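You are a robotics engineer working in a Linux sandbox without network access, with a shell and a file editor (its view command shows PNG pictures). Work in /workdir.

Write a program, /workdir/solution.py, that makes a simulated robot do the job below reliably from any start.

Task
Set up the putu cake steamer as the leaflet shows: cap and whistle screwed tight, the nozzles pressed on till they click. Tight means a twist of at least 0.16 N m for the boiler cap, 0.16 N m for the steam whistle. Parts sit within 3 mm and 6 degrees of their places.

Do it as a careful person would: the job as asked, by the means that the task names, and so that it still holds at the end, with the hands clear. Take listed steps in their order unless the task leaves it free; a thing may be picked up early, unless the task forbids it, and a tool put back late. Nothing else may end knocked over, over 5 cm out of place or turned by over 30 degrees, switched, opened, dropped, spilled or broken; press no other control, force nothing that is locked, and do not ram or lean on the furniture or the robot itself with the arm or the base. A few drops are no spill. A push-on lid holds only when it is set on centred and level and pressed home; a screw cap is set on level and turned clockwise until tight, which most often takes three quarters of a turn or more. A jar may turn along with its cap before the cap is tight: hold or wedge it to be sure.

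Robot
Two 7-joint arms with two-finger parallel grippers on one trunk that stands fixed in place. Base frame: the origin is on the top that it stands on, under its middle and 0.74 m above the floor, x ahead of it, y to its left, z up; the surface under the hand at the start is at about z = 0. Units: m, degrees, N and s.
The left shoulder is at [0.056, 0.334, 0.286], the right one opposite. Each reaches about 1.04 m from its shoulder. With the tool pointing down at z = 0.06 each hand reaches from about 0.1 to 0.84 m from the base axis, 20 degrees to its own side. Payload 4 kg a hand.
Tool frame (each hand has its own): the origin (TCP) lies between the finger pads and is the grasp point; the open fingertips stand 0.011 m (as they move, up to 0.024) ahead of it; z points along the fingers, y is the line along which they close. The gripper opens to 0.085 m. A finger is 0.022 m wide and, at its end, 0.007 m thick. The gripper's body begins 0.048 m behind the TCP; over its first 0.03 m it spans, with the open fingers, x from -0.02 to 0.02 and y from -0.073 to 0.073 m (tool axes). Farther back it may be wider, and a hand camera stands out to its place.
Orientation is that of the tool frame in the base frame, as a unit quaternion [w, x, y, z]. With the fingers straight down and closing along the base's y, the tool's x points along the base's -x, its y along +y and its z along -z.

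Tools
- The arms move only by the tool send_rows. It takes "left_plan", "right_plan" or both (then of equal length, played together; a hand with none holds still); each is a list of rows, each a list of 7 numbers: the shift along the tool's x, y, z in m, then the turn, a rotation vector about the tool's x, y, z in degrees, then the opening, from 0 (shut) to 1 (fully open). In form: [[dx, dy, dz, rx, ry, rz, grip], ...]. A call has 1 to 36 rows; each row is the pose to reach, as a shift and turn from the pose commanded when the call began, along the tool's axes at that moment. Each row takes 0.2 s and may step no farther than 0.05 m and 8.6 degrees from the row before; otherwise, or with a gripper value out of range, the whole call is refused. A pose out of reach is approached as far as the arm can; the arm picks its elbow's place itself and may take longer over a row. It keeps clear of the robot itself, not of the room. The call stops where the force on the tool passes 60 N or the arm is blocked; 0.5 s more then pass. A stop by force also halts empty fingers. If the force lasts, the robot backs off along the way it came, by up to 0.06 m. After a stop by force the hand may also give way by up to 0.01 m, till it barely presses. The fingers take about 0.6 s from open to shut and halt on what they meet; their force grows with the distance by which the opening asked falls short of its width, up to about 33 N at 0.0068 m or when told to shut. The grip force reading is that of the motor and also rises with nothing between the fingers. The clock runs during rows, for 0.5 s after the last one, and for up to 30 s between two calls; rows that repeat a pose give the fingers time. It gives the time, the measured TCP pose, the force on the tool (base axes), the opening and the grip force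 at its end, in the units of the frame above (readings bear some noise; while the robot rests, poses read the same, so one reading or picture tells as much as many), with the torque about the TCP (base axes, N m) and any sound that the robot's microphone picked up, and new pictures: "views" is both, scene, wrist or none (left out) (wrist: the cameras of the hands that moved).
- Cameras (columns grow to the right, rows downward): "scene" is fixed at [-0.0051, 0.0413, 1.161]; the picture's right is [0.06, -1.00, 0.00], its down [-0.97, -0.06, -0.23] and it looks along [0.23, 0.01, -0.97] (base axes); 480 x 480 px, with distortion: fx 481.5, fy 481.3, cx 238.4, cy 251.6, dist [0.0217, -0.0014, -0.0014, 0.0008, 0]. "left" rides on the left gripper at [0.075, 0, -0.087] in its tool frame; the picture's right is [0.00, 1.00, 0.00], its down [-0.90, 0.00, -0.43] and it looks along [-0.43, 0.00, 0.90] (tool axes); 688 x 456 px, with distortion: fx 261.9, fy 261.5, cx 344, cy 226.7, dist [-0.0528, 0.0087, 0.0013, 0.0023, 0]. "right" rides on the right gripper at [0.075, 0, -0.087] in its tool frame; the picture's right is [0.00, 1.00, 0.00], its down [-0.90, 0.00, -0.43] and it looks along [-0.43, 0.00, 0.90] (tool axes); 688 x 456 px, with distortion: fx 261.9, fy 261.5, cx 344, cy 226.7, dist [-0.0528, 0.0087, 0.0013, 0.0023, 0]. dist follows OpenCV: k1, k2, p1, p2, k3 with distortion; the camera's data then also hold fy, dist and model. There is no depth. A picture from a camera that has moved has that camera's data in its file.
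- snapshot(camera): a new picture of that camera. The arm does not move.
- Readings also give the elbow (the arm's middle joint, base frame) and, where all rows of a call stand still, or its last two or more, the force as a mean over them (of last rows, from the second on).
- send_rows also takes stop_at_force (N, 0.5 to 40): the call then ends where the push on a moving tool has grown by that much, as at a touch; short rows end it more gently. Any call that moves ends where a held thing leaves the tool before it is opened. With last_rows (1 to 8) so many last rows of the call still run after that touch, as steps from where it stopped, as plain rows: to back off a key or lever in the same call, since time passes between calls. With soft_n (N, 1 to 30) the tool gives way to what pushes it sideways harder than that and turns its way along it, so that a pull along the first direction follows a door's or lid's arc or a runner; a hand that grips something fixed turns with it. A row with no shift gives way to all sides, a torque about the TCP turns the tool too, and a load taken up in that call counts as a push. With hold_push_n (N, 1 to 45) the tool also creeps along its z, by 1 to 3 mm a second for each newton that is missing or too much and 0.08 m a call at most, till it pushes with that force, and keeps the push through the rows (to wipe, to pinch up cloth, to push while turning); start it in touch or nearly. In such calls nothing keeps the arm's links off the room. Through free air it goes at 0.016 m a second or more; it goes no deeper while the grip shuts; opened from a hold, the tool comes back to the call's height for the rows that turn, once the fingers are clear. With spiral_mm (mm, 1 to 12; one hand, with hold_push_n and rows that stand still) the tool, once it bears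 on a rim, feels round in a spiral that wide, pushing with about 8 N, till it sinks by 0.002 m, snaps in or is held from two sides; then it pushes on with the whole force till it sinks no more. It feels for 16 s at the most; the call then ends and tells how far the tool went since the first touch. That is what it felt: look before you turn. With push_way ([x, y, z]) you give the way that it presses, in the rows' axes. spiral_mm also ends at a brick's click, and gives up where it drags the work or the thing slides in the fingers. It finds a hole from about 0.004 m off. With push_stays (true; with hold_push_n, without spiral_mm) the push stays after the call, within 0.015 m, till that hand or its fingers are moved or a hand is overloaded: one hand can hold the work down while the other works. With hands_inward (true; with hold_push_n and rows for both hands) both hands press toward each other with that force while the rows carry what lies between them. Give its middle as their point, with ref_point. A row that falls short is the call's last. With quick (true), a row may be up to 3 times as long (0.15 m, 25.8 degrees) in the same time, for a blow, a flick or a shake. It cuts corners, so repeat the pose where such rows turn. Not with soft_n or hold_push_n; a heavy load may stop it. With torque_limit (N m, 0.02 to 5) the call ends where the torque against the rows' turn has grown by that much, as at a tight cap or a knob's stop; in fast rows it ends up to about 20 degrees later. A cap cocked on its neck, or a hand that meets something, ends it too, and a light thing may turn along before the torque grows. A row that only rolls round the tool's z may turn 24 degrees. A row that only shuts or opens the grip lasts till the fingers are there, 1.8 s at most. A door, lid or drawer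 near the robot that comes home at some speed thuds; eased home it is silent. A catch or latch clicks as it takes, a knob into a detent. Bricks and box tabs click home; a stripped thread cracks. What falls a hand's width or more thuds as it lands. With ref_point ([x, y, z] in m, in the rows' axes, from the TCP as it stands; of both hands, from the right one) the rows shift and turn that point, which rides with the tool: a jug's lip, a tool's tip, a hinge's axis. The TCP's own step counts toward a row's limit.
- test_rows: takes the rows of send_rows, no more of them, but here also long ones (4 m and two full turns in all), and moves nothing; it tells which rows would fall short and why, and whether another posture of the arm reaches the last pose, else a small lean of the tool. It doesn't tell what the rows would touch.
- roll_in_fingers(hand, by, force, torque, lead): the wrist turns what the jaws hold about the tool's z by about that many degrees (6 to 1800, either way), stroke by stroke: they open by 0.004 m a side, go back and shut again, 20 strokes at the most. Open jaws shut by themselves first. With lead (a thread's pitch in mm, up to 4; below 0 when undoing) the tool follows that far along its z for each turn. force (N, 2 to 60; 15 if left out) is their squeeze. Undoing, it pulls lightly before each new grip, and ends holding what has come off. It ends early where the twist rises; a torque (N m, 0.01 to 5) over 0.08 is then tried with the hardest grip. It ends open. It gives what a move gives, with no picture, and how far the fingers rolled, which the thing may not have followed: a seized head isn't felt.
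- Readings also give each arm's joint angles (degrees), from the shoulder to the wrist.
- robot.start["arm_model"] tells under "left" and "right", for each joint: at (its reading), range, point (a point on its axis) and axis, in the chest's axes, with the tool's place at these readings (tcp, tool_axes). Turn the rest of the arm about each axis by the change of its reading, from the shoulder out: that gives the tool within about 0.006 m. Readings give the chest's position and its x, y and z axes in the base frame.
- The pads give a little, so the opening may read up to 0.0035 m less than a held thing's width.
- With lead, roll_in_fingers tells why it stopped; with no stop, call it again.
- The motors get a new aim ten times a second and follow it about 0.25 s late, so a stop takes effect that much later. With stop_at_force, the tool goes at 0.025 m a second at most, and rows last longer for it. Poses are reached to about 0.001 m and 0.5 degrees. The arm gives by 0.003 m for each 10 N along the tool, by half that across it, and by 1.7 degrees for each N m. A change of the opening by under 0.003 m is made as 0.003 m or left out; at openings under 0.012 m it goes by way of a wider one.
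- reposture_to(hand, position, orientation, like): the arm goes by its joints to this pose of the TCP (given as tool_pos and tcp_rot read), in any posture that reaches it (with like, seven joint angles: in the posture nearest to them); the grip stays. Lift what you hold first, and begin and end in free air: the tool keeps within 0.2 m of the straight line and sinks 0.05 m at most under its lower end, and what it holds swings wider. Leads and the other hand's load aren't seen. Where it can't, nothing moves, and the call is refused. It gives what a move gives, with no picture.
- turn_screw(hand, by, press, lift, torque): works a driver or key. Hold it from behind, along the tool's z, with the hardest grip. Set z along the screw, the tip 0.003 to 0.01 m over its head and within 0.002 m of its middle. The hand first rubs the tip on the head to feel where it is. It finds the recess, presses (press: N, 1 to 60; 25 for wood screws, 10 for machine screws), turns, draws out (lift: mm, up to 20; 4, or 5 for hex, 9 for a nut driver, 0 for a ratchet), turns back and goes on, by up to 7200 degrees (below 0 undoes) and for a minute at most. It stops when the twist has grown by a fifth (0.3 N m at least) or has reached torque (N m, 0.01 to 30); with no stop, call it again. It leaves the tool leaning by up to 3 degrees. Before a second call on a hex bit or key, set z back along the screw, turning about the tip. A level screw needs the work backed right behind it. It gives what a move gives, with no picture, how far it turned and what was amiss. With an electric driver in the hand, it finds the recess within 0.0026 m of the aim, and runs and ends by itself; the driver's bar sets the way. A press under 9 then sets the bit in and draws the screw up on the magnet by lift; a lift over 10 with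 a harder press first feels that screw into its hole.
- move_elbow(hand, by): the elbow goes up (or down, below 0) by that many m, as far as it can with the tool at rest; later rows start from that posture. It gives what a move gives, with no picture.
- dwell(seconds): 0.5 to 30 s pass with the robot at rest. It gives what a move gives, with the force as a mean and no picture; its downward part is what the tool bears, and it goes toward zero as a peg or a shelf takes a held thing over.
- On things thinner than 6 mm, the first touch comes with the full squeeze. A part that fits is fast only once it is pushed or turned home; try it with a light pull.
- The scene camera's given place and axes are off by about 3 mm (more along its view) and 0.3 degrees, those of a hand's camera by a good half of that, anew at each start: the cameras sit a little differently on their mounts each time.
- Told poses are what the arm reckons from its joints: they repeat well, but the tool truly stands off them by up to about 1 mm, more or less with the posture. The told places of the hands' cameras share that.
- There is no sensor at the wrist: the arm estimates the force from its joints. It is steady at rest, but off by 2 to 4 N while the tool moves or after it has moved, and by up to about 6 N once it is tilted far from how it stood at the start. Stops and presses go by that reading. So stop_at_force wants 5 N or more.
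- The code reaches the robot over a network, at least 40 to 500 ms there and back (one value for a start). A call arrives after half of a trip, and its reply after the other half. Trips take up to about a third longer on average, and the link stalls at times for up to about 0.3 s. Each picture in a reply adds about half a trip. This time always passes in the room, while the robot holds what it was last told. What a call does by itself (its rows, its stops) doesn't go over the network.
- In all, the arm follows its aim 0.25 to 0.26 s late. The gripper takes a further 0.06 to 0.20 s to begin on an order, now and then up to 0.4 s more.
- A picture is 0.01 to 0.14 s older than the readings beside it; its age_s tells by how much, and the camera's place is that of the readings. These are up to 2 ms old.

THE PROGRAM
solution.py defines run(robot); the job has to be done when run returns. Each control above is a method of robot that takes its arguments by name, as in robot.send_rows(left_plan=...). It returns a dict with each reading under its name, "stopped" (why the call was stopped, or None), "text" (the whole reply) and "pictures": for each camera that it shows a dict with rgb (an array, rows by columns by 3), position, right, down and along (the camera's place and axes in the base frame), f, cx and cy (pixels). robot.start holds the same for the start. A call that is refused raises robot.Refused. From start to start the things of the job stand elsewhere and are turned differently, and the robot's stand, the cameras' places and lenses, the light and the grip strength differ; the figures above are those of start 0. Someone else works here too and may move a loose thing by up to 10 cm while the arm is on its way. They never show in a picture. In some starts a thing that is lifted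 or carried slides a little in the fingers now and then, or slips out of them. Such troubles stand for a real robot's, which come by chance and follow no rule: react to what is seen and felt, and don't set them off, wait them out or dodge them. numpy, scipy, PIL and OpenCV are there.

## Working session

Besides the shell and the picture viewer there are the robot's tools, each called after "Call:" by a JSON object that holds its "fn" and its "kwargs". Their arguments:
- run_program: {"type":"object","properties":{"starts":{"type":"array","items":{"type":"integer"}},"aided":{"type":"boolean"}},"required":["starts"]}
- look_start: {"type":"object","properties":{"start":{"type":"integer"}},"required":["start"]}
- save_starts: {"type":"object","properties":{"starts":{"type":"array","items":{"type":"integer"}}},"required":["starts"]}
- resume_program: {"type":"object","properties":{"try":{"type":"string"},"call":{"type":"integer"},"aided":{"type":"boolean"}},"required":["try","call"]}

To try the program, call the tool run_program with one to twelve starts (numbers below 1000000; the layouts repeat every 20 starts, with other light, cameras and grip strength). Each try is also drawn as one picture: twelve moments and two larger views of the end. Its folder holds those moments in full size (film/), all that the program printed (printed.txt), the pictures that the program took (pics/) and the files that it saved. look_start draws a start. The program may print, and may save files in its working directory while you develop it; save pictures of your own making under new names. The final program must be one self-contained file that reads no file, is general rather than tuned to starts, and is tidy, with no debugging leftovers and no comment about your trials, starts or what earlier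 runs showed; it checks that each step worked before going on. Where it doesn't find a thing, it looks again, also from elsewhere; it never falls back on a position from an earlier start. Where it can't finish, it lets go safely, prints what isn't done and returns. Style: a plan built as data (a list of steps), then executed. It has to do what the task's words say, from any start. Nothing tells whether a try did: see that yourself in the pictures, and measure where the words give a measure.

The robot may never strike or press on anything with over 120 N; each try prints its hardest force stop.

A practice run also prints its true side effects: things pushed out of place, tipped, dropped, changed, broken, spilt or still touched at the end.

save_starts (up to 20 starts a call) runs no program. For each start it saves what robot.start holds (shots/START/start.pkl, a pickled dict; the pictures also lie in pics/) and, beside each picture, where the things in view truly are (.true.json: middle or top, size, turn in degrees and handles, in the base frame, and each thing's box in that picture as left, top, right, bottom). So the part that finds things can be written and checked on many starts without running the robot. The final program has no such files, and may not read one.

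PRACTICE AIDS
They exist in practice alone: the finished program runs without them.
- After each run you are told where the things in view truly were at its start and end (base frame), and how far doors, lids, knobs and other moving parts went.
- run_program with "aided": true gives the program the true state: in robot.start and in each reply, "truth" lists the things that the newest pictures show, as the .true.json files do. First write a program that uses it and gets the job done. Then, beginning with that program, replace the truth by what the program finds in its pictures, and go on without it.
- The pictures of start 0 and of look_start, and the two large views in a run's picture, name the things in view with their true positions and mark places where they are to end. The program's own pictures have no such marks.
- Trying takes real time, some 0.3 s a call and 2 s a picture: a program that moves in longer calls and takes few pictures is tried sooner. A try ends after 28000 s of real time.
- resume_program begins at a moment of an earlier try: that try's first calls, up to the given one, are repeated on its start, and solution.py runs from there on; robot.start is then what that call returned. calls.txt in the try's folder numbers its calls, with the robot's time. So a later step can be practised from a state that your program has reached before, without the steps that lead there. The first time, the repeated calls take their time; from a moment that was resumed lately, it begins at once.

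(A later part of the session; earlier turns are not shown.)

```bash
cd /workdir/dev; cat -n m5_room.py
```

```text
     1	# ---------------------------------------------------------------- what is known of the room
     2	
     3	LEVEL = np.eye(3)
     4	NOWHERE = np.zeros(3)
     5	CAMERA_POST = Box((-0.3, -0.075, 0), (0.065, 0.075, 0.14)), Box((-0.4, -0.05, 0), (0.04, 0.05, 1.2))
     6	
     7	
     8	def wall_body(normal, offset):
     9	    return Box((offset, -2, 0), (offset + 1, 2, 2)), NOWHERE, turn_between([1.0, 0, 0], normal)
    10	
    11	
    12	class Room:
    13	    """Everything that an arm must keep clear of, as bodies: (shape, origin, frame)."""
    14	
    15	    def __init__(self):
    16	        self.boiler = None              # its origin and frame, once it is found
    17	        self.trays = []                 # origin and frame of each
    18	        self.loose = []                 # parts that lie about
    19	        self.stacks = {socket: [] for socket in SOCKETS}    # the fitted parts: (kind, height)
    20	        # Until they are seen, the walls and the leaflet are taken to stand right beside the work.
    21	        self.walls = {"left": wall_body([0, 1.0, 0], 0.47), "back": wall_body([1.0, 0, 0], 0.66)}
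    22	        self.leaflet = LEAFLET_BOARD, np.array([0.42, 0.3, 0]), LEAFLET_SLOPE
    23	
    24	    def on_boiler(self, x, y, z):
    25	        return self.boiler[0] + self.boiler[1] @ [x, y, z]
    26	
    27	    def fittings(self, socket, boiler=None):
    28	        """The bodies at one socket of the boiler, from the lowest up."""
    29	        origin, frame = boiler or self.boiler
    30	        solid, place = SOCKETS[socket]
    31	        layers = [(solid, BOILER_TOP)] + [(kind.solid, height) for kind, height in self.stacks[socket]]
    32	        return [(shape, origin + frame @ [*place, height], frame) for shape, height in layers]
    33	
    34	    def top(self, *sockets):
    35	        """The height of the tallest body at these sockets, or at any."""
    36	        return max(origin[2] + shape.height
    37	                   for socket in sockets or SOCKETS for shape, origin, _ in self.fittings(socket))
    38	
    39	    def bodies(self, without=()):
    40	        bodies = [self.leaflet, *self.walls.values()] + [(box, NOWHERE, LEVEL) for box in CAMERA_POST]
    41	        bodies += [(wall, *tray) for tray in self.trays for wall in TRAY_WALLS]
    42	        bodies += [thing.body for thing in self.loose if thing not in without]
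    43	        if self.boiler is None:
    44	            return bodies + [(Box((0, -0.35, 0), (0.6, 0.35, 0.2)), NOWHERE, LEVEL)]
    45	        bodies += [(box, *self.boiler) for box in BOILER_BOXES]
    46	        return bodies + [body for socket in SOCKETS if socket not in without for body in self.fittings(socket)]
    47	
    48	    def distance(self, points, without=()):
    49	        """How far the points are from the nearest body; the table itself is left out."""
    50	        return body_distance(points, self.bodies(without))
    51	
    52	    def has_space(self, thing):
    53	        """Whether the thing could be there without being inside something else."""
    54	        others = [body for body in self.bodies() if body[0] not in TRAY_WALLS]
    55	        return body_distance(thing.middle + UP * 0.003, others) > min(thing.kind.solid.radius, 0.012) / 2
    56	
    57	    def floor(self, point):
    58	        """The height of what a part at this point would rest on."""
    59	        if self.boiler and (np.abs((point - self.boiler[0]) @ self.boiler[1]) < BOILER_BOXES[0].half)[:2].all():
    60	            return BOILER_TOP
    61	        on_tray = any((np.abs((point - origin) @ frame)[:2] < TRAY_HALF).all() for origin, frame in self.trays)
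    62	        return TRAY_FLOOR if on_tray else 0.0
    63	
    64	    def holds_up(self, thing):
    65	        """Whether the thing could stay as it is: at rest on its floor, or leaning on something."""
    66	        floor = self.floor(thing.middle)
    67	        if abs(thing.tilt - thing.rest_tilt) < 10 and abs(thing.lowest - floor) < 0.007:
    68	            return True
    69	        outline = np.vstack([thing.outline(thing.middle + UP), thing.outline(thing.middle - UP)])
    70	        return bool((self.distance(outline, [thing])[outline[:, 2] > floor + 0.006] < 0.004).any())
    71	
    72	    def catching_tray(self, thing):
    73	        """The tray on whose rim the thing's foot sits, and may be caught, or None."""
    74	        for origin, frame in self.trays:
    75	            foot = (thing.origin + thing.axis * 0.005 - origin) @ frame
    76	            from_rim = abs(outside(*np.abs(foot[:2]) - TRAY_HALF + 0.02) - 0.017)
    77	            if from_rim < thing.kind.solid.radius_at(0.005) - 0.002 and thing.lowest < 0.024:
    78	                return origin, frame
    79	        return None
    80	
    81	    def hider(self, without=(), extra=()):
    82	        """A test of which points the room's bodies hide from a view."""
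    83	        bodies = self.bodies(without) + list(extra)
    84	        return lambda view, points: hidden_by(bodies, view, points)
    85	
    86	
    87	def body_distance(points, bodies):
    88	    return np.min([shape.distance((points - origin) @ frame) for shape, origin, frame in bodies], 0)
    89	
    90	
    91	def hidden_by(bodies, view, points):
    92	    if not bodies:
    93	        return np.zeros(len(points), bool)
    94	    shares = np.linspace(0.15, 0.9, 26)[:, None] ** 2
    95	    return (body_distance(points[:, None] + (view.eye - points)[:, None] * shares, bodies) < -0.0005).any(1)
    96	
    97	
    98	# ---------------------------------------------------------------- finding things in pictures
    99	
   100	MAP_STEP, MAP_MIDDLE = 0.002, np.array([0.34, 0.04, 0.0])
   101	MAP = (MAP_MIDDLE + grid(MAP_STEP, 0.44, 0.72, 0)).reshape(441, 721, 3)
   102	MAP_TURNS = 8
   103	BOILER_SUPPORT, LIKENESS, FAINT_LIKENESS = 0.3, 0.33, 0.24
   104	FLOORS = (0.002, BOILER_TOP)        # the table or a tray, and the boiler's top
   105	ANY_FLOOR = FLOORS + (0.018, BOILER_TOP + 0.022)
   106	
   107	
   108	def hue_and_depth(colours):
   109	    """The hue (0 is yellow, 90 red) and how far from grey each colour is, whatever its brightness."""
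   110	    red, green, blue = np.moveaxis(np.log(colours + 4), -1, 0)
   111	    return np.degrees(np.arctan2(red - green, green - blue)), np.hypot(red - green, green - blue)
   112	
   113	
   114	def edge_maps(view, height, near=None):
   115	    """Over a level plane: the evidence of edges in each direction, and where the view shows the plane."""
   116	    points = MAP + UP * height
   117	    seen = np.linalg.norm((points - view.eye)[..., :2], axis=2) < (view.eye[2] - height) * np.tan(np.radians(52))
   118	    if near is not None:
   119	        seen &= np.linalg.norm((points - near)[..., :2], axis=2) < 0.065
   120	    seen[seen] = view.sees(points[seen])
   121	    pixels = view.project(points[seen])
   122	    along_x, along_y = (view.project(points[seen] + step) - pixels for step in 1e-4 * LEVEL[:2])
   123	    maps = np.zeros((MAP_TURNS + 1, *seen.shape), np.float32)
   124	    for i, a in enumerate(np.arange(MAP_TURNS) * np.pi / MAP_TURNS):
   125	        along = unit(along_x * np.cos(a) + along_y * np.sin(a))
   126	        maps[i][seen] = view.evidence(pixels, along[:, ::-1] * [-1, 1])
   127	    maps[-1] = seen
   128	    return maps
   129	
   130	
   131	def match(maps, points, tangents, least_seen):
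   132	    """For each place on the map: the mean evidence along a flat pattern of edges laid there."""
   133	    offsets = np.round(points[:, :2] / MAP_STEP).astype(int)
   134	    turns = np.round(np.arctan2(tangents[:, 1], tangents[:, 0]) / np.pi * MAP_TURNS).astype(int) % MAP_TURNS
   135	    x, y, width, height = cv2.boundingRect((maps[-1] > 0).astype(np.uint8))
   136	    pad = np.abs(offsets).max()
   137	    padded = np.pad(maps[:, y:y + height, x:x + width], ((0, 0), (pad, pad), (pad, pad)))
   138	    evidence, seen = np.zeros((2, height, width), np.float32)
   139	    for (i, j), k in zip(offsets + pad, turns):
   140	        evidence += padded[k, i:i + height, j:j + width]
   141	        seen += padded[-1, i:i + height, j:j + width]
   142	    scores = np.zeros(maps.shape[1:], np.float32)
   143	    scores[y:y + height, x:x + width] = evidence / np.maximum(seen, least_seen * len(points))
   144	    return scores
   145	
   146	
   147	def best_matches(maps, pattern, headings, least_seen, count, apart):
   148	    """The places and headings at which the pattern fits the map best, with their scores."""
   149	    points, tangents = pattern
   150	    scores = np.array([match(maps, points @ turn(UP, a).T, tangents @ turn(UP, a).T, least_seen) for a in headings])
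   151	    best = scores.max(0)
   152	    peaks = np.argwhere((best == ndimage.maximum_filter(best, int(apart / MAP_STEP))) & (best > 0.1))
   153	    peaks = peaks[np.argsort(-best[tuple(peaks.T)])[:count]]
   154	    return [(MAP[i, j], headings[scores[:, i, j].argmax()], best[i, j]) for i, j in peaks]
   155	
   156	
   157	def fit_pose(views, bodies, origin, frame, spread, **options):
   158	    """Fits the level shift, the rise and the turn of an upright rig; bodies(origin, frame) lists its shapes."""
   159	    def pose(values):
   160	        return origin + values[:3], turn(UP, values[3]) @ frame
   161	
   162	    fit = fit_edges(views, lambda values, _: bodies(*pose(values)), spread, **options)
   163	    return pose(fit.values), fit
   164	
   165	
   166	def fit_thing(views, thing, spread, hidden=None, reaches=(2.5, 2, 1.5)):
   167	    fit = fit_edges(views, lambda values, _: [thing.nudged(values).body], spread, reaches=reaches, hidden=hidden)
   168	    return thing.nudged(fit.values), fit
   169	
   170	
   171	def face_ring(view, thing, radius, count):
   172	    """The points and tangents of a circle on that end of the thing which is turned to the view."""
   173	    (first, second), a = square_to(thing.axis), np.arange(count)[:, None] * 2 * np.pi / count
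   174	    centre = thing.origin + thing.axis * thing.kind.solid.height * (thing.axis @ (view.eye - thing.middle) > 0)
   175	    return centre + radius * (first * np.cos(a) + second * np.sin(a)), second * np.cos(a) - first * np.sin(a)
   176	
   177	
   178	def shades(view, points):
   179	    return np.log(view.colours(points).mean(-1) + 4)
   180	
   181	
   182	def sieve_holes(view, disc):
   183	    """How clearly the disc's face shows the twelve holes that only its top has; they are sure from 1 on."""
   184	    shifts = grid(0.001, 0.001, 0.001) @ np.array(square_to(disc.axis))
   185	    round_face = shades(view, face_ring(view, disc, 0.0092, 72)[0] + shifts[:, None])
   186	    return np.abs(np.fft.rfft(round_face)[:, 12]).max() / 36 / 0.05
   187	
   188	
   189	def appearance(view, thing, hidden):
   190	    """From 0 to 1: how much the thing's place looks like its kind, and how much of it the view shows.
   191	
   192	    That goes by colour. Bare steel mirrors any colour, so a disc is known by its holes instead.
   193	    """
   194	    points = thing.skin(view.eye)
   195	    shown = view.sees(points) & ~hidden(view, points)
   196	    if not shown.any():
   197	        return 0.0, 0.0
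   198	    if hues := thing.kind.hues:
   199	        hue, depth = hue_and_depth(view.colours(points[shown]))
   200	        right = (depth - 0.1) / 0.22 * (hue > hues[0]) * (hue < hues[1])
   201	    else:
   202	        face, *bore = (shades(view, face_ring(view, thing, radius, 12)[0]) for radius in (0.0064, 0.0012, 0.0032))
   203	        right = max((np.percentile(face, 8) - np.min(bore) - 0.15) / 0.35, sieve_holes(view, thing) - 1)
   204	    return float(np.clip(right, 0, 1).mean()), float(shown.mean())
   205	
   206	
   207	def right_way_round(view, thing, hidden):
   208	    """The cap or disc, turned over if the view shows the other one of its faces; any other part as it is.
   209	
   210	    From afar only the top is known for sure.
   211	    """
   212	    towards = view.eye - thing.middle
   213	    if thing.kind not in (CAP, DISC) or np.linalg.norm(towards) > 0.4 or abs(unit(towards) @ thing.axis) < 0.65:
   214	        return thing
   215	    points, tangents = face_ring(view, thing, 0.016 if thing.kind is CAP else 0.011, 48)
   216	    if not (view.sees(points) & ~hidden(view, points)).all():
   217	        return thing
   218	    if thing.kind is CAP:
   219	        shows_top = view.evidence(view.project(points), view.normals(points, tangents)).mean() < 0.4
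   220	    else:
   221	        shows_top = sieve_holes(view, thing) > 0.6
   222	    sure = shows_top or np.linalg.norm(towards) < 0.3
   223	    return thing.turned_over() if sure and shows_top != (towards @ thing.axis > 0) else thing
   224	
   225	
   226	def has_slid(before, after, held):
   227	    """Whether a held part's edges lie elsewhere in one view of the hand's camera than in an earlier one."""
   228	    thing, reach = held.carried(before.tcp, before.tool), 14
   229	    mask = np.zeros(before.open.shape, np.uint8)
   230	    for pixel in before.project(np.vstack([thing.outline(before.eye), thing.skin(before.eye)])):
   231	        cv2.circle(mask, np.round(pixel).astype(int).tolist(), 4, 1, -1)
   232	    x, y, width, height = cv2.boundingRect(mask)
   233	    pattern = (before.grain() * mask[..., None])[y:y + height, x:x + width]
   234	    around = np.pad(after.grain(), ((reach, reach), (reach, reach), (0, 0)))
   235	    scores = cv2.matchTemplate(around[y:y + height + 2 * reach, x:x + width + 2 * reach], pattern, cv2.TM_CCORR)
   236	    unmoved = scores[reach - 3:reach + 4, reach - 3:reach + 4].max()
   237	    return unmoved < max(0.25 * (pattern ** 2).sum(), scores.max())
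   238	
   239	
   240	def glimpses(view, room, kind, tilt, floor, near):
   241	    """Places where the view seems to show a part of this kind at rest with this tilt: (score, thing)."""
   242	    solid, origin, frame = resting(kind, UP * floor, tilt).body
   243	    points, tangents = solid.edges((UP * 100 - origin) @ frame)
   244	    points, tangents = origin + points @ frame.T, tangents @ frame.T
   245	    flat = np.abs(tangents[:, 2]) < 0.7
   246	    if tilt % 180 == 0:
   247	        flat &= points[:, 2] > np.median(points[:, 2]) - 0.004
   248	    maps = edge_maps(view, np.median(points[flat, 2]), near)
   249	    headings = np.arange(0, 360, 12) if tilt % 180 else [0]
   250	    hidden = room.hider()
   251	    for place, heading, score in best_matches(maps, (points[flat], tangents[flat]), headings, 0.8, 40, 0.012):
   252	        under = room.floor(place)
   253	        thing = resting(kind, place + UP * (floor if floor > under + 0.01 else under), tilt, heading)
   254	        if score > 0.3 and -0.01 < floor - under < 0.05 and room.has_space(thing):
   255	            alike, shown = appearance(view, thing, hidden)
   256	            if alike > 0.35 and shown > 0.5:
   257	                yield score * alike, thing
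   258	
   259	
   260	def guess_parts(views, room, kind, tilts, floors=FLOORS[:1], near=None):
   261	    """The likeliest glimpses of parts of one kind that the room doesn't hold yet, for each tilt and floor."""
   262	    guesses = []
   263	    for tilt, floor in product(tilts, floors):
   264	        seen, kept = [glimpse for view in views for glimpse in glimpses(view, room, kind, tilt, floor, near)], []
   265	        for _, thing in sorted(seen, key=lambda glimpse: -glimpse[0]):
   266	            if all(np.linalg.norm(thing.origin - other.origin) > 0.008 for other in kept):
   267	                kept.append(thing)
   268	        guesses += kept[:12 if len(tilts) * len(floors) < 7 else 3]
   269	    return guesses
   270	
   271	
   272	def shows(view, thing, hidden):
   273	    return angle_between(view.eye - thing.middle, UP) < 52 and appearance(view, thing, hidden)[1] > 0.5
   274	
   275	
   276	def examine(views, thing, hidden, spread=(0.002, 0.002, 0.001, 1.5, 1.5, 4), search=0.005, expected=False):
   277	    """Fits the thing in the views that show it well; gives it back with its likeness, from 0 to 1.
   278	
   279	    Where the thing is expected to be there, its colour counts for less, as shade changes it.
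   280	    """
   281	    views = [view for view in views if shows(view, thing, hidden)]
   282	    if not views:
   283	        return thing, 0.0
   284	    guesses = []
   285	    for heading in (0,) if thing.stands else (-6, 0, 6):
   286	        turned = thing.nudged(np.r_[NOWHERE, UP * heading])
   287	        shift, score = best_shift(views, lambda _: [turned.body], grid(0.001, search, search, 0), hidden)
   288	        guesses.append((score, turned.nudged(np.r_[shift, NOWHERE])))
   289	    thing, fit = fit_thing(views, max(guesses, key=lambda guess: guess[0])[1], spread, hidden)
   290	    alike = np.mean([appearance(view, thing, hidden)[0] for view in views])
   291	    return thing, fit.support * (0.75 + 0.25 * alike if expected else alike)
   292	
   293	
   294	def real_parts(views, room, guesses, least=LIKENESS):
   295	    """Those of the guesses that the views bear out, the likeliest first."""
   296	    hidden, parts = room.hider(), []
   297	    found = [examine(views, guess, hidden) for guess in guesses]
   298	    for thing, likeness in sorted(found, key=lambda part: -part[1] * (1 if room.holds_up(part[0]) else 0.7)):
   299	        if likeness > least and not any(thing.overlaps(other) for other in parts):
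   300	            for view in views:
   301	                thing = right_way_round(view, thing, hidden)
   302	            parts.append(thing)
   303	    return parts
   304	
   305	
   306	def settled(view, room, thing, hidden):
   307	    """The thing, fitted again as at rest on its floor, unless the view shows that it leans on something."""
   308	    floor, heading = room.floor(thing.middle), np.degrees(np.arctan2(thing.axis[1], thing.axis[0]))
   309	    if abs(thing.lowest - floor) > 0.006 or abs(thing.tilt - thing.rest_tilt) > 10 or room.catching_tray(thing):
   310	        return thing
   311	    flat = resting(thing.kind, [*thing.middle[:2], floor], thing.rest_tilt, heading)
   312	    flat, flat_fit = fit_thing([view], flat, (0.002, 0.002, 0.00003, 0.05, 0.05, 3), hidden)
   313	    _, free_fit = fit_thing([view], thing, (0.001, 0.001, 0.001, 1, 1, 1), hidden)
   314	    return flat if flat_fit.support > 0.8 * free_fit.support else thing
   315	
   316	
   317	def boiler_marks(room, origin, frame):
   318	    """The topmost body at each socket of a boiler that stands so."""
   319	    return [room.fittings(socket, (origin, frame))[-1] for socket in SOCKETS]
   320	
   321	
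   322	def fit_boiler(views, room, origin, frame, hidden=None):
   323	    """The boiler's pose near the given one, by what stands on its top, and how well that fits."""
   324	    shift, _ = best_shift(views, lambda _: boiler_marks(room, origin, frame), grid(0.001, 0.006, 0.006, 0), hidden)
   325	    return fit_pose(views, lambda o, f: boiler_marks(room, o, f), (origin + shift) * [1, 1, 0], frame,
   326	                    [0.002, 0.002, 0.0002, 0.8], hidden=hidden)
   327	
   328	
   329	def find_boiler(views, room):
   330	    """The boiler's origin and frame, or None."""
   331	    maps = sum(edge_maps(view, BOILER_RIM.points[0, 2]) for view in views)
   332	    pattern, best, best_pose = (BOILER_RIM.points, BOILER_RIM.tangents), BOILER_SUPPORT, None
   333	    for place, heading, _ in best_matches(maps, pattern, np.arange(0, 180, 3), 0.7, 5, 0.03):
   334	        (origin, frame), _ = fit_pose(views, lambda o, f: [(BOILER_RIM, o, f)], place, turn(UP, heading),
   335	                                      [0.004, 0.004, 0.0005, 2])
   336	        for way_round in (0, 180):
   337	            pose, fit = fit_boiler(views, room, origin, turn(UP, way_round) @ frame)
   338	            whole = sum(len(shape.edges(UP)[0]) for shape, _, _ in boiler_marks(room, *pose))
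   339	            score = fit.support * min(1.0, fit.count / (0.8 * whole))
   340	            if score > best:
   341	                best, best_pose = score, pose
   342	    return best_pose
   343	
   344	
   345	def find_trays(views, room):
   346	    maps = sum(edge_maps(view, TRAY_RIM.points[0, 2]) for view in views)
   347	    matches = best_matches(maps, (TRAY_RIM.points, TRAY_RIM.tangents), np.arange(-24, 25, 2), 1.0, 2, 0.4)
   348	    return [fit_pose(views, lambda o, f: [(TRAY_RIM, o, f)], place, turn(UP, heading), [0.003, 0.003, 0.0003, 1],
   349	                     hidden=room.hider())[0] for place, heading, score in matches if score > 0.55]
   350	
   351	
   352	def find_leaflet(views):
   353	    """The body of the leaflet that leans at the back of the table, or None."""
   354	    origins, found = np.array([0.5, 0.25, 0]) + grid(0.004, 0.12, 0.36, 0), []
   355	    for heading in range(-8, 9, 2):
   356	        frame = turn(UP, heading) @ LEAFLET_SLOPE
   357	        points, tangents = LEAFLET_RIM.points @ frame.T, LEAFLET_RIM.tangents @ frame.T
   358	        total, seen = np.zeros((2, len(origins)))
   359	        for view in views:
   360	            pixels = view.project(points + origins[:, None])
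   361	            shown = view.sample(view.open, pixels)
   362	            total += (view.evidence(pixels, view.normals(points + origins.mean(0), tangents)) * shown).sum(1)
   363	            seen += shown.sum(1)
   364	        scores = total / (seen + 20)
   365	        found.append((scores.max(), origins[scores.argmax()], frame))
   366	    score, origin, frame = max(found, key=lambda f: f[0])
   367	    return (LEAFLET_BOARD, origin, frame) if score > 0.5 else None
   368	
   369	
   370	def find_wall(views, normal, stretch):
   371	    """The body of the green wall at which the table ends in this direction, or None."""
   372	    offsets = np.arange(0.4, 0.9, 0.002)
   373	    points = offsets[:, None, None] * normal + np.linspace(*stretch, 30)[:, None] * normal[[1, 0, 2]]
   374	    green, seen = np.zeros((2, len(offsets)))
   375	    for view in views:
   376	        shown = view.sees(points)
   377	        hue, depth = hue_and_depth(view.colours(points))
   378	        green += (shown & (hue < -12) & (hue > -60) & (depth > 0.8)).sum(1)
   379	        seen += shown.sum(1)
   380	    share = green / np.maximum(seen, 1)
   381	    step = np.convolve(share, np.r_[np.ones(10), -np.ones(10)] / 10, "valid")
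   382	    return wall_body(normal, offsets[step.argmax() + 10] - 0.003) if step.max() > 0.4 else None
   383	
   384	
```

```bash
cd /workdir/dev; cat m6_hand.py
```

```text
# ---------------------------------------------------------------- moving a hand

# Room wanted on a way through free air: around the arm, around the tool and under the tool;
# and by how much it may fall short of the room at the way's ends.
TRAVEL_MARGINS = (0.04, 0.04, 0.12, 0.002), (0.015, 0.02, 0.09, 0.004), (0.01, 0.01, 0.08, 0.008)
SAME_POSTURE = 0.08
REST_POSTURE = np.radians([0, -22, 0, 108, 0, 94, 150])


@dataclass
class Options:
    """Ways to go along one of several paths: the path's index, the posture at its free end, the cost."""
    which: np.ndarray
    postures: np.ndarray
    costs: np.ndarray

    def only(self, chosen):
        return Options(self.which[chosen], self.postures[chosen], self.costs[chosen])


def travel_cost(a, b):
    farthest = np.abs(a - b).max(-1)
    return 0.4 * farthest + 0.6 * (farthest > SAME_POSTURE)


class Hand:
    """One arm with its gripper and camera; its moves are checked against the known room."""

    def __init__(self, name, robot, room):
        self.name, self.robot, self.room = name, robot, room
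        self.arm = Kinematics(robot.start["arm_model"][name], np.array(robot.start["chest position"]))
        self.other, self.mount = None, np.zeros(6)
        self.held = None                # the part in its fingers, in the tool frame
        self.grip_view = None           # the view of that part when the fingers had just shut on it
        self.unsure = False             # whether it may since have slid in the fingers
        self.post = None                # the balls that cover it while it has to stay at the work
        self.barred = []                # postures to which it found no way
        self.trail = []                 # postures that it has lately passed through
        self.heard = ""
        self.read(robot.start)
        self.opening = float(np.clip(self.gap / FULL_GAP, 0, 1))

    def read(self, reply):
        self.position = np.array(reply[self.name + "_tool_pos"])
        self.frame = from_quaternion(reply[self.name + "_tcp_rot"])
        self.commanded = self.position, self.frame
        self.posture = np.radians(reply[self.name + "_joint angles"])
        self.gap = reply[self.name + "_finger_gap"]
        self.heard += str(reply.get("heard", ""))
        if self.held and "left the tool" in (reply.get("stopped") or ""):
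            self.call("dwell", seconds=1.5)
        if self.held and self.gap < 0.008:
            thing, self.held = self.held.carried(self.position, self.frame), None
            raise Dropped(self, thing)
        return reply

    def call(self, control, **arguments):
        try:
            return self.read(getattr(self.robot, control)(**arguments))
        except self.robot.Refused as refusal:
            raise StepFailed(f"the {self.name} arm refused to move: {refusal}") from refusal

    def look(self):
        return View(self.robot.snapshot(camera=self.name)["pictures"][self.name], self.gap, self.mount)

    def play(self, rows, **options):
        plan = [[*map(float, row), self.opening] for row in rows]
        return self.call("send_rows", **{self.name + "_plan": plan}, views="none", **options)

    def move(self, position, frame=None, step=0.025, **options):
        """Moves the tool along a straight line; tells whether nothing stopped it."""
        start, axes = self.commanded
        frame = axes if frame is None else frame
        row = np.r_[(position - start) @ axes, Rotation.from_matrix(axes.T @ frame).as_rotvec(degrees=True)]
        count = min(int(max(np.linalg.norm(row[:3]) / step, np.linalg.norm(row[3:5]) / 5, abs(row[5]) / 8)) + 1, 35)
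        stopped = self.play(np.outer(np.r_[np.arange(1, count + 1) / count, 1], row), **options)["stopped"]
        if not stopped and self.is_at(position):
            self.commanded = position, frame
        return not stopped

    def is_at(self, position):
        return np.linalg.norm(self.position - position) < 0.0014

    def rise(self, by, **options):
        return self.move(self.commanded[0] + UP * by, **options)

    def line_up(self, position, frame):
        """Moves the tool through free air to a pose, and trims what is left of the error."""
        for _ in range(3):
            if not self.move(position, frame):
                raise StepFailed(f"the {self.name} hand was stopped")
            if self.is_at(position):
                return

    def withdraw(self, gap):
        """Opens the empty fingers and lifts them off whatever is under them."""
        self.set_gap(gap)
        self.rise(np.clip(self.room.top() + 0.05 - self.position[2], 0.02, 0.1))

    def push(self, direction, force, along=NOWHERE, **options):
        """Presses with a steady force, at rest or while the tool is drawn slowly along."""
        shares = np.linspace(0, 1, 3 + int(np.linalg.norm(along) / 0.002))
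        rows = np.outer(shares, np.r_[along @ self.frame, NOWHERE])
        self.play(rows, hold_push_n=force, push_way=(direction @ self.frame).tolist(), **options)

    def set_gap(self, gap):
        opening = float(np.clip(gap / FULL_GAP, 0, 1))
        if opening != self.opening:
            self.opening, commanded = opening, self.commanded
            self.play(np.zeros((1, 6)))
            self.commanded = commanded

    def let_go(self):
        gap, self.held, self.unsure = self.gap + GRIP_PLAY, None, False
        self.set_gap(gap)

    def tool_balls(self):
        """The balls, in the tool frame, that cover the gripper and what it holds."""
        if self.held is None:
            return hand_balls(self.gap)
        solid = self.held.kind.solid
        load = [[*(self.held.origin + self.held.axis * z), solid.radius] for z in np.linspace(0, solid.height, 4)]
        return np.vstack([hand_balls(self.gap), load])

    def balls(self, postures, tool_balls):
        """The centres of the arm's balls and of the given balls of the tool frame."""
        position, frame, _, _, arm = self.arm.forward(postures)
        return arm, position[:, None] + tool_balls[:, :3] @ frame.transpose(0, 2, 1)

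    def bulk(self, posture=None, gap=None):
        """The balls that cover this arm, as it stands or in another posture."""
        tool = self.tool_balls() if gap is None else hand_balls(gap)
        arm, hand = self.balls((self.posture if posture is None else posture)[None], tool)
        return np.c_[np.vstack([arm[0], hand[0]]), np.r_[ARM_BALLS[:, 3], tool[:, 3]]]

    def options(self, path, gap, without=()):
        """Postures from which the tool can go along paths; path lists their poses, the free end last.

        The pads need room to close, too, so that they catch nothing along with the part.
        """
        closing = np.vstack([hand_balls(max(gap - GRIP_PLAY * share, 0)) for share in (0.5, 1)])
        tool, bodies = np.vstack([hand_balls(gap), closing[closing[:, 3] < 0.004]]), self.room.bodies(without)
        pads = tool[:, 3] < 0.004
        other = self.other.bulk(REST_POSTURE) + [0, 0, 0, 0.008]
        other[COLUMN_BALLS:, 3] += 0.032
        other = other if self.other.post is None else self.other.post
        robot = np.vstack([self.bulk()[:COLUMN_BALLS] + [0, 0, 0, 0.006], other])
        risk = np.zeros(len(path[0][0]))
        for positions, frames in path:
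            centres = positions[:, None] + tool[:, :3] @ frames.transpose(0, 2, 1)
            centres = centres + np.outer(pads, UP * 0.005)
            clear = np.min([body_distance(centres, bodies), ball_distance(centres, robot),
                            centres[..., 2] + 0.01 * pads], 0) - tool[:, 3]
            risk = np.maximum(risk, hazard(clear[:, pads].min(1), 0.001, 0.002)
                              + hazard(clear[:, ~pads].min(1), 0.002, 0.005))
        which = np.flatnonzero(np.isfinite(risk))
        if len(which) == 0:
            return Options(which, np.empty((0, 7)), np.empty(0))
        postures, index = self.arm.postures(path[0][0][which], path[0][1][which])
        which, strain = which[index], np.zeros(len(index))
        for positions, frames in path:
            if len(which):
                postures, good = self.arm.follow(postures, positions[which], frames[which])
                arm = self.arm.forward(postures)[4][:, COLUMN_BALLS:]
                clear = np.min([body_distance(arm, bodies), ball_distance(arm, other), arm[..., 2]], 0)
                clear -= ARM_BALLS[COLUMN_BALLS:, 3]
                strain = np.maximum(strain, hazard(clear.min(1), 0.008, 0.012) + self.arm.awkwardness(postures))
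                good &= np.isfinite(strain)
                postures, which, strain = postures[good], which[good], strain[good]
        across = np.maximum(-np.sign(self.arm.shoulder[1]) * path[0][0][which, 1], 0)
        return Options(which, postures, risk[which] + strain + (across / 0.2) ** 2)

    def spare(self, postures):
        """The room left in each posture: around the arm, around the tool, and under the tool."""
        balls = self.tool_balls()
        arm, tool = self.balls(postures, balls)
        column = np.c_[arm[0, :COLUMN_BALLS], ARM_BALLS[:COLUMN_BALLS, 3]]
        arm, radii = arm[:, COLUMN_BALLS:], ARM_BALLS[COLUMN_BALLS:, 3]
        other = self.other.bulk() + [0, 0, 0, 0.015]
        around_arm = np.minimum(self.room.distance(arm), ball_distance(arm, other)) - radii
        around_tool = np.minimum(self.room.distance(tool), ball_distance(tool, np.vstack([other, column])))
        return around_arm.min(1), (around_tool - balls[:, 3]).min(1), (tool[..., 2] - balls[:, 3]).min(1)

    def route(self, goal):
        """The postures to pass on a clear way to the goal, the roomier the better, or None."""
        attempts = [(margins, False) for margins in TRAVEL_MARGINS] + [(TRAVEL_MARGINS[-1], True)]
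        return next(filter(None, (self.route_with(goal, *attempt) for attempt in attempts)), None)

    def route_with(self, goal, margins, far_and_wide):
        ends = np.array([self.posture, goal])
        wanted = np.minimum(margins[:3], np.min(self.spare(ends), axis=1) - margins[3])
        position, frame = self.arm.forward(ends)[:2]
        nodes = list(ends)
        for rise in (0.04, 0.1, 0.18):
            raised, good = self.arm.follow(ends, position + UP * rise, frame, 8)
            nodes += list(raised[good])
        middle = ends.mean(0)
        for (lean, bend), heading in product(np.radians([(10, 100), (-5, 95)]),
                                             (middle[0], 0.6 * np.sign(self.arm.shoulder[1]))):
            wrists = [(0, np.pi - lean - bend, roll) for roll in (*ends[:, 6], middle[6])] + list(ends[:, 4:])
            nodes += [np.r_[heading, lean, 0, bend, wrist] for wrist in wrists]
        if far_and_wide:
            scatter = np.random.default_rng(0).normal(0, 0.3, (12, 3, 7)) + np.vstack([ends, REST_POSTURE])
            others = np.vstack([scatter.reshape(-1, 7), REST_POSTURE, *self.trail[-8:]])
            others = others[self.arm.in_range(others)]
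            nodes += list(others[(np.transpose(self.spare(others)) >= wanted).all(1)])

        def clear(a, b):
            way = np.linspace(a, b, int(np.abs(b - a)[:6].max() / 0.04 + abs(b - a)[6] / 0.15) + 3)
            return (np.min(self.spare(way), axis=1) >= wanted).all()

        reached, queue = set(), [(0.0, 0.0, [0])]
        while queue:
            _, cost, path = heapq.heappop(queue)
            if path[-1] in reached or (len(path) > 1 and not clear(nodes[path[-2]], nodes[path[-1]])):
                continue
            if path[-1] == 1:
                return [nodes[i] for i in path[1:]]
            reached.add(path[-1])
            for i, node in enumerate(nodes):
                longer = cost + 0.4 + np.abs(node - nodes[path[-1]]).max()
                heapq.heappush(queue, (longer + np.abs(goal - node).max(), longer, path + [i]))
        return None

    def crowds(self, posture):
        """Whether the arm would be close to the other one in this posture."""
        there = self.bulk(posture)
        return (ball_distance(there[:, :3], self.other.bulk()) - there[:, 3]).min() < 0.12

    def travel(self, goal):
        """Goes to a posture through free air; the other arm makes way where it has to."""
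        route = None if self.crowds(goal) else self.route(goal)
        if route is None:
            self.other.rest()
            route = self.route(goal)
        self.barred.append(goal)
        self.go_along(route)
        self.barred.pop()

    def go_along(self, route):
        if route is None:
            raise StepFailed(f"the {self.name} arm has no clear way")
        for posture in route:
            self.trail.append(self.posture)
            self.swing_to(posture)

    def swing_to(self, posture, halvings=3):
        """Goes to a posture by the joints, in halves where the tool would stray too far for one call."""
        positions, frames = self.arm.forward(np.linspace(self.posture, posture, 12))[:2]
        strays = np.linalg.norm(positions - np.linspace(positions[0], positions[-1], 12), axis=1).max() > 0.15
        sinks = positions[:, 2].min() < positions[[0, -1], 2].min() - 0.035
        if not (halvings and (strays or sinks)):
            try:
                reply = self.read(self.robot.reposture_to(
                    hand=self.name, position=positions[-1].tolist(), orientation=to_quaternion(frames[-1]),
                    like=np.degrees(posture).tolist()))
            except self.robot.Refused as refusal:
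                if not halvings:
                    raise StepFailed(f"the {self.name} arm refused to move: {refusal}") from refusal
            else:
                if reply["stopped"] or np.linalg.norm(self.position - positions[-1]) > 0.01:
                    raise StepFailed(f"the {self.name} arm was stopped on its way")
                self.commanded = positions[-1], frames[-1]
                return
        for goal in ((self.posture + posture) / 2, posture):
            self.swing_to(goal, halvings - 1)

    def rest(self, may_wait=True):
        """Folds the arm up over its own column, out of the other arm's way, once that has left the place."""
        posture = np.r_[REST_POSTURE[:6], np.clip(self.posture[6], -REST_POSTURE[6], REST_POSTURE[6])]
        if self.post is None and np.abs(posture - self.posture).max() > 0.2:
            if may_wait and self.crowds(posture):
                self.other.rest(may_wait=False)
            self.go_along(self.route(posture))


def hazard(clearance, least, fade):
    """The cost of passing something so closely."""
    return np.where(clearance > least, 4 * np.exp((least - np.maximum(clearance, least)) / fade), np.inf)
```

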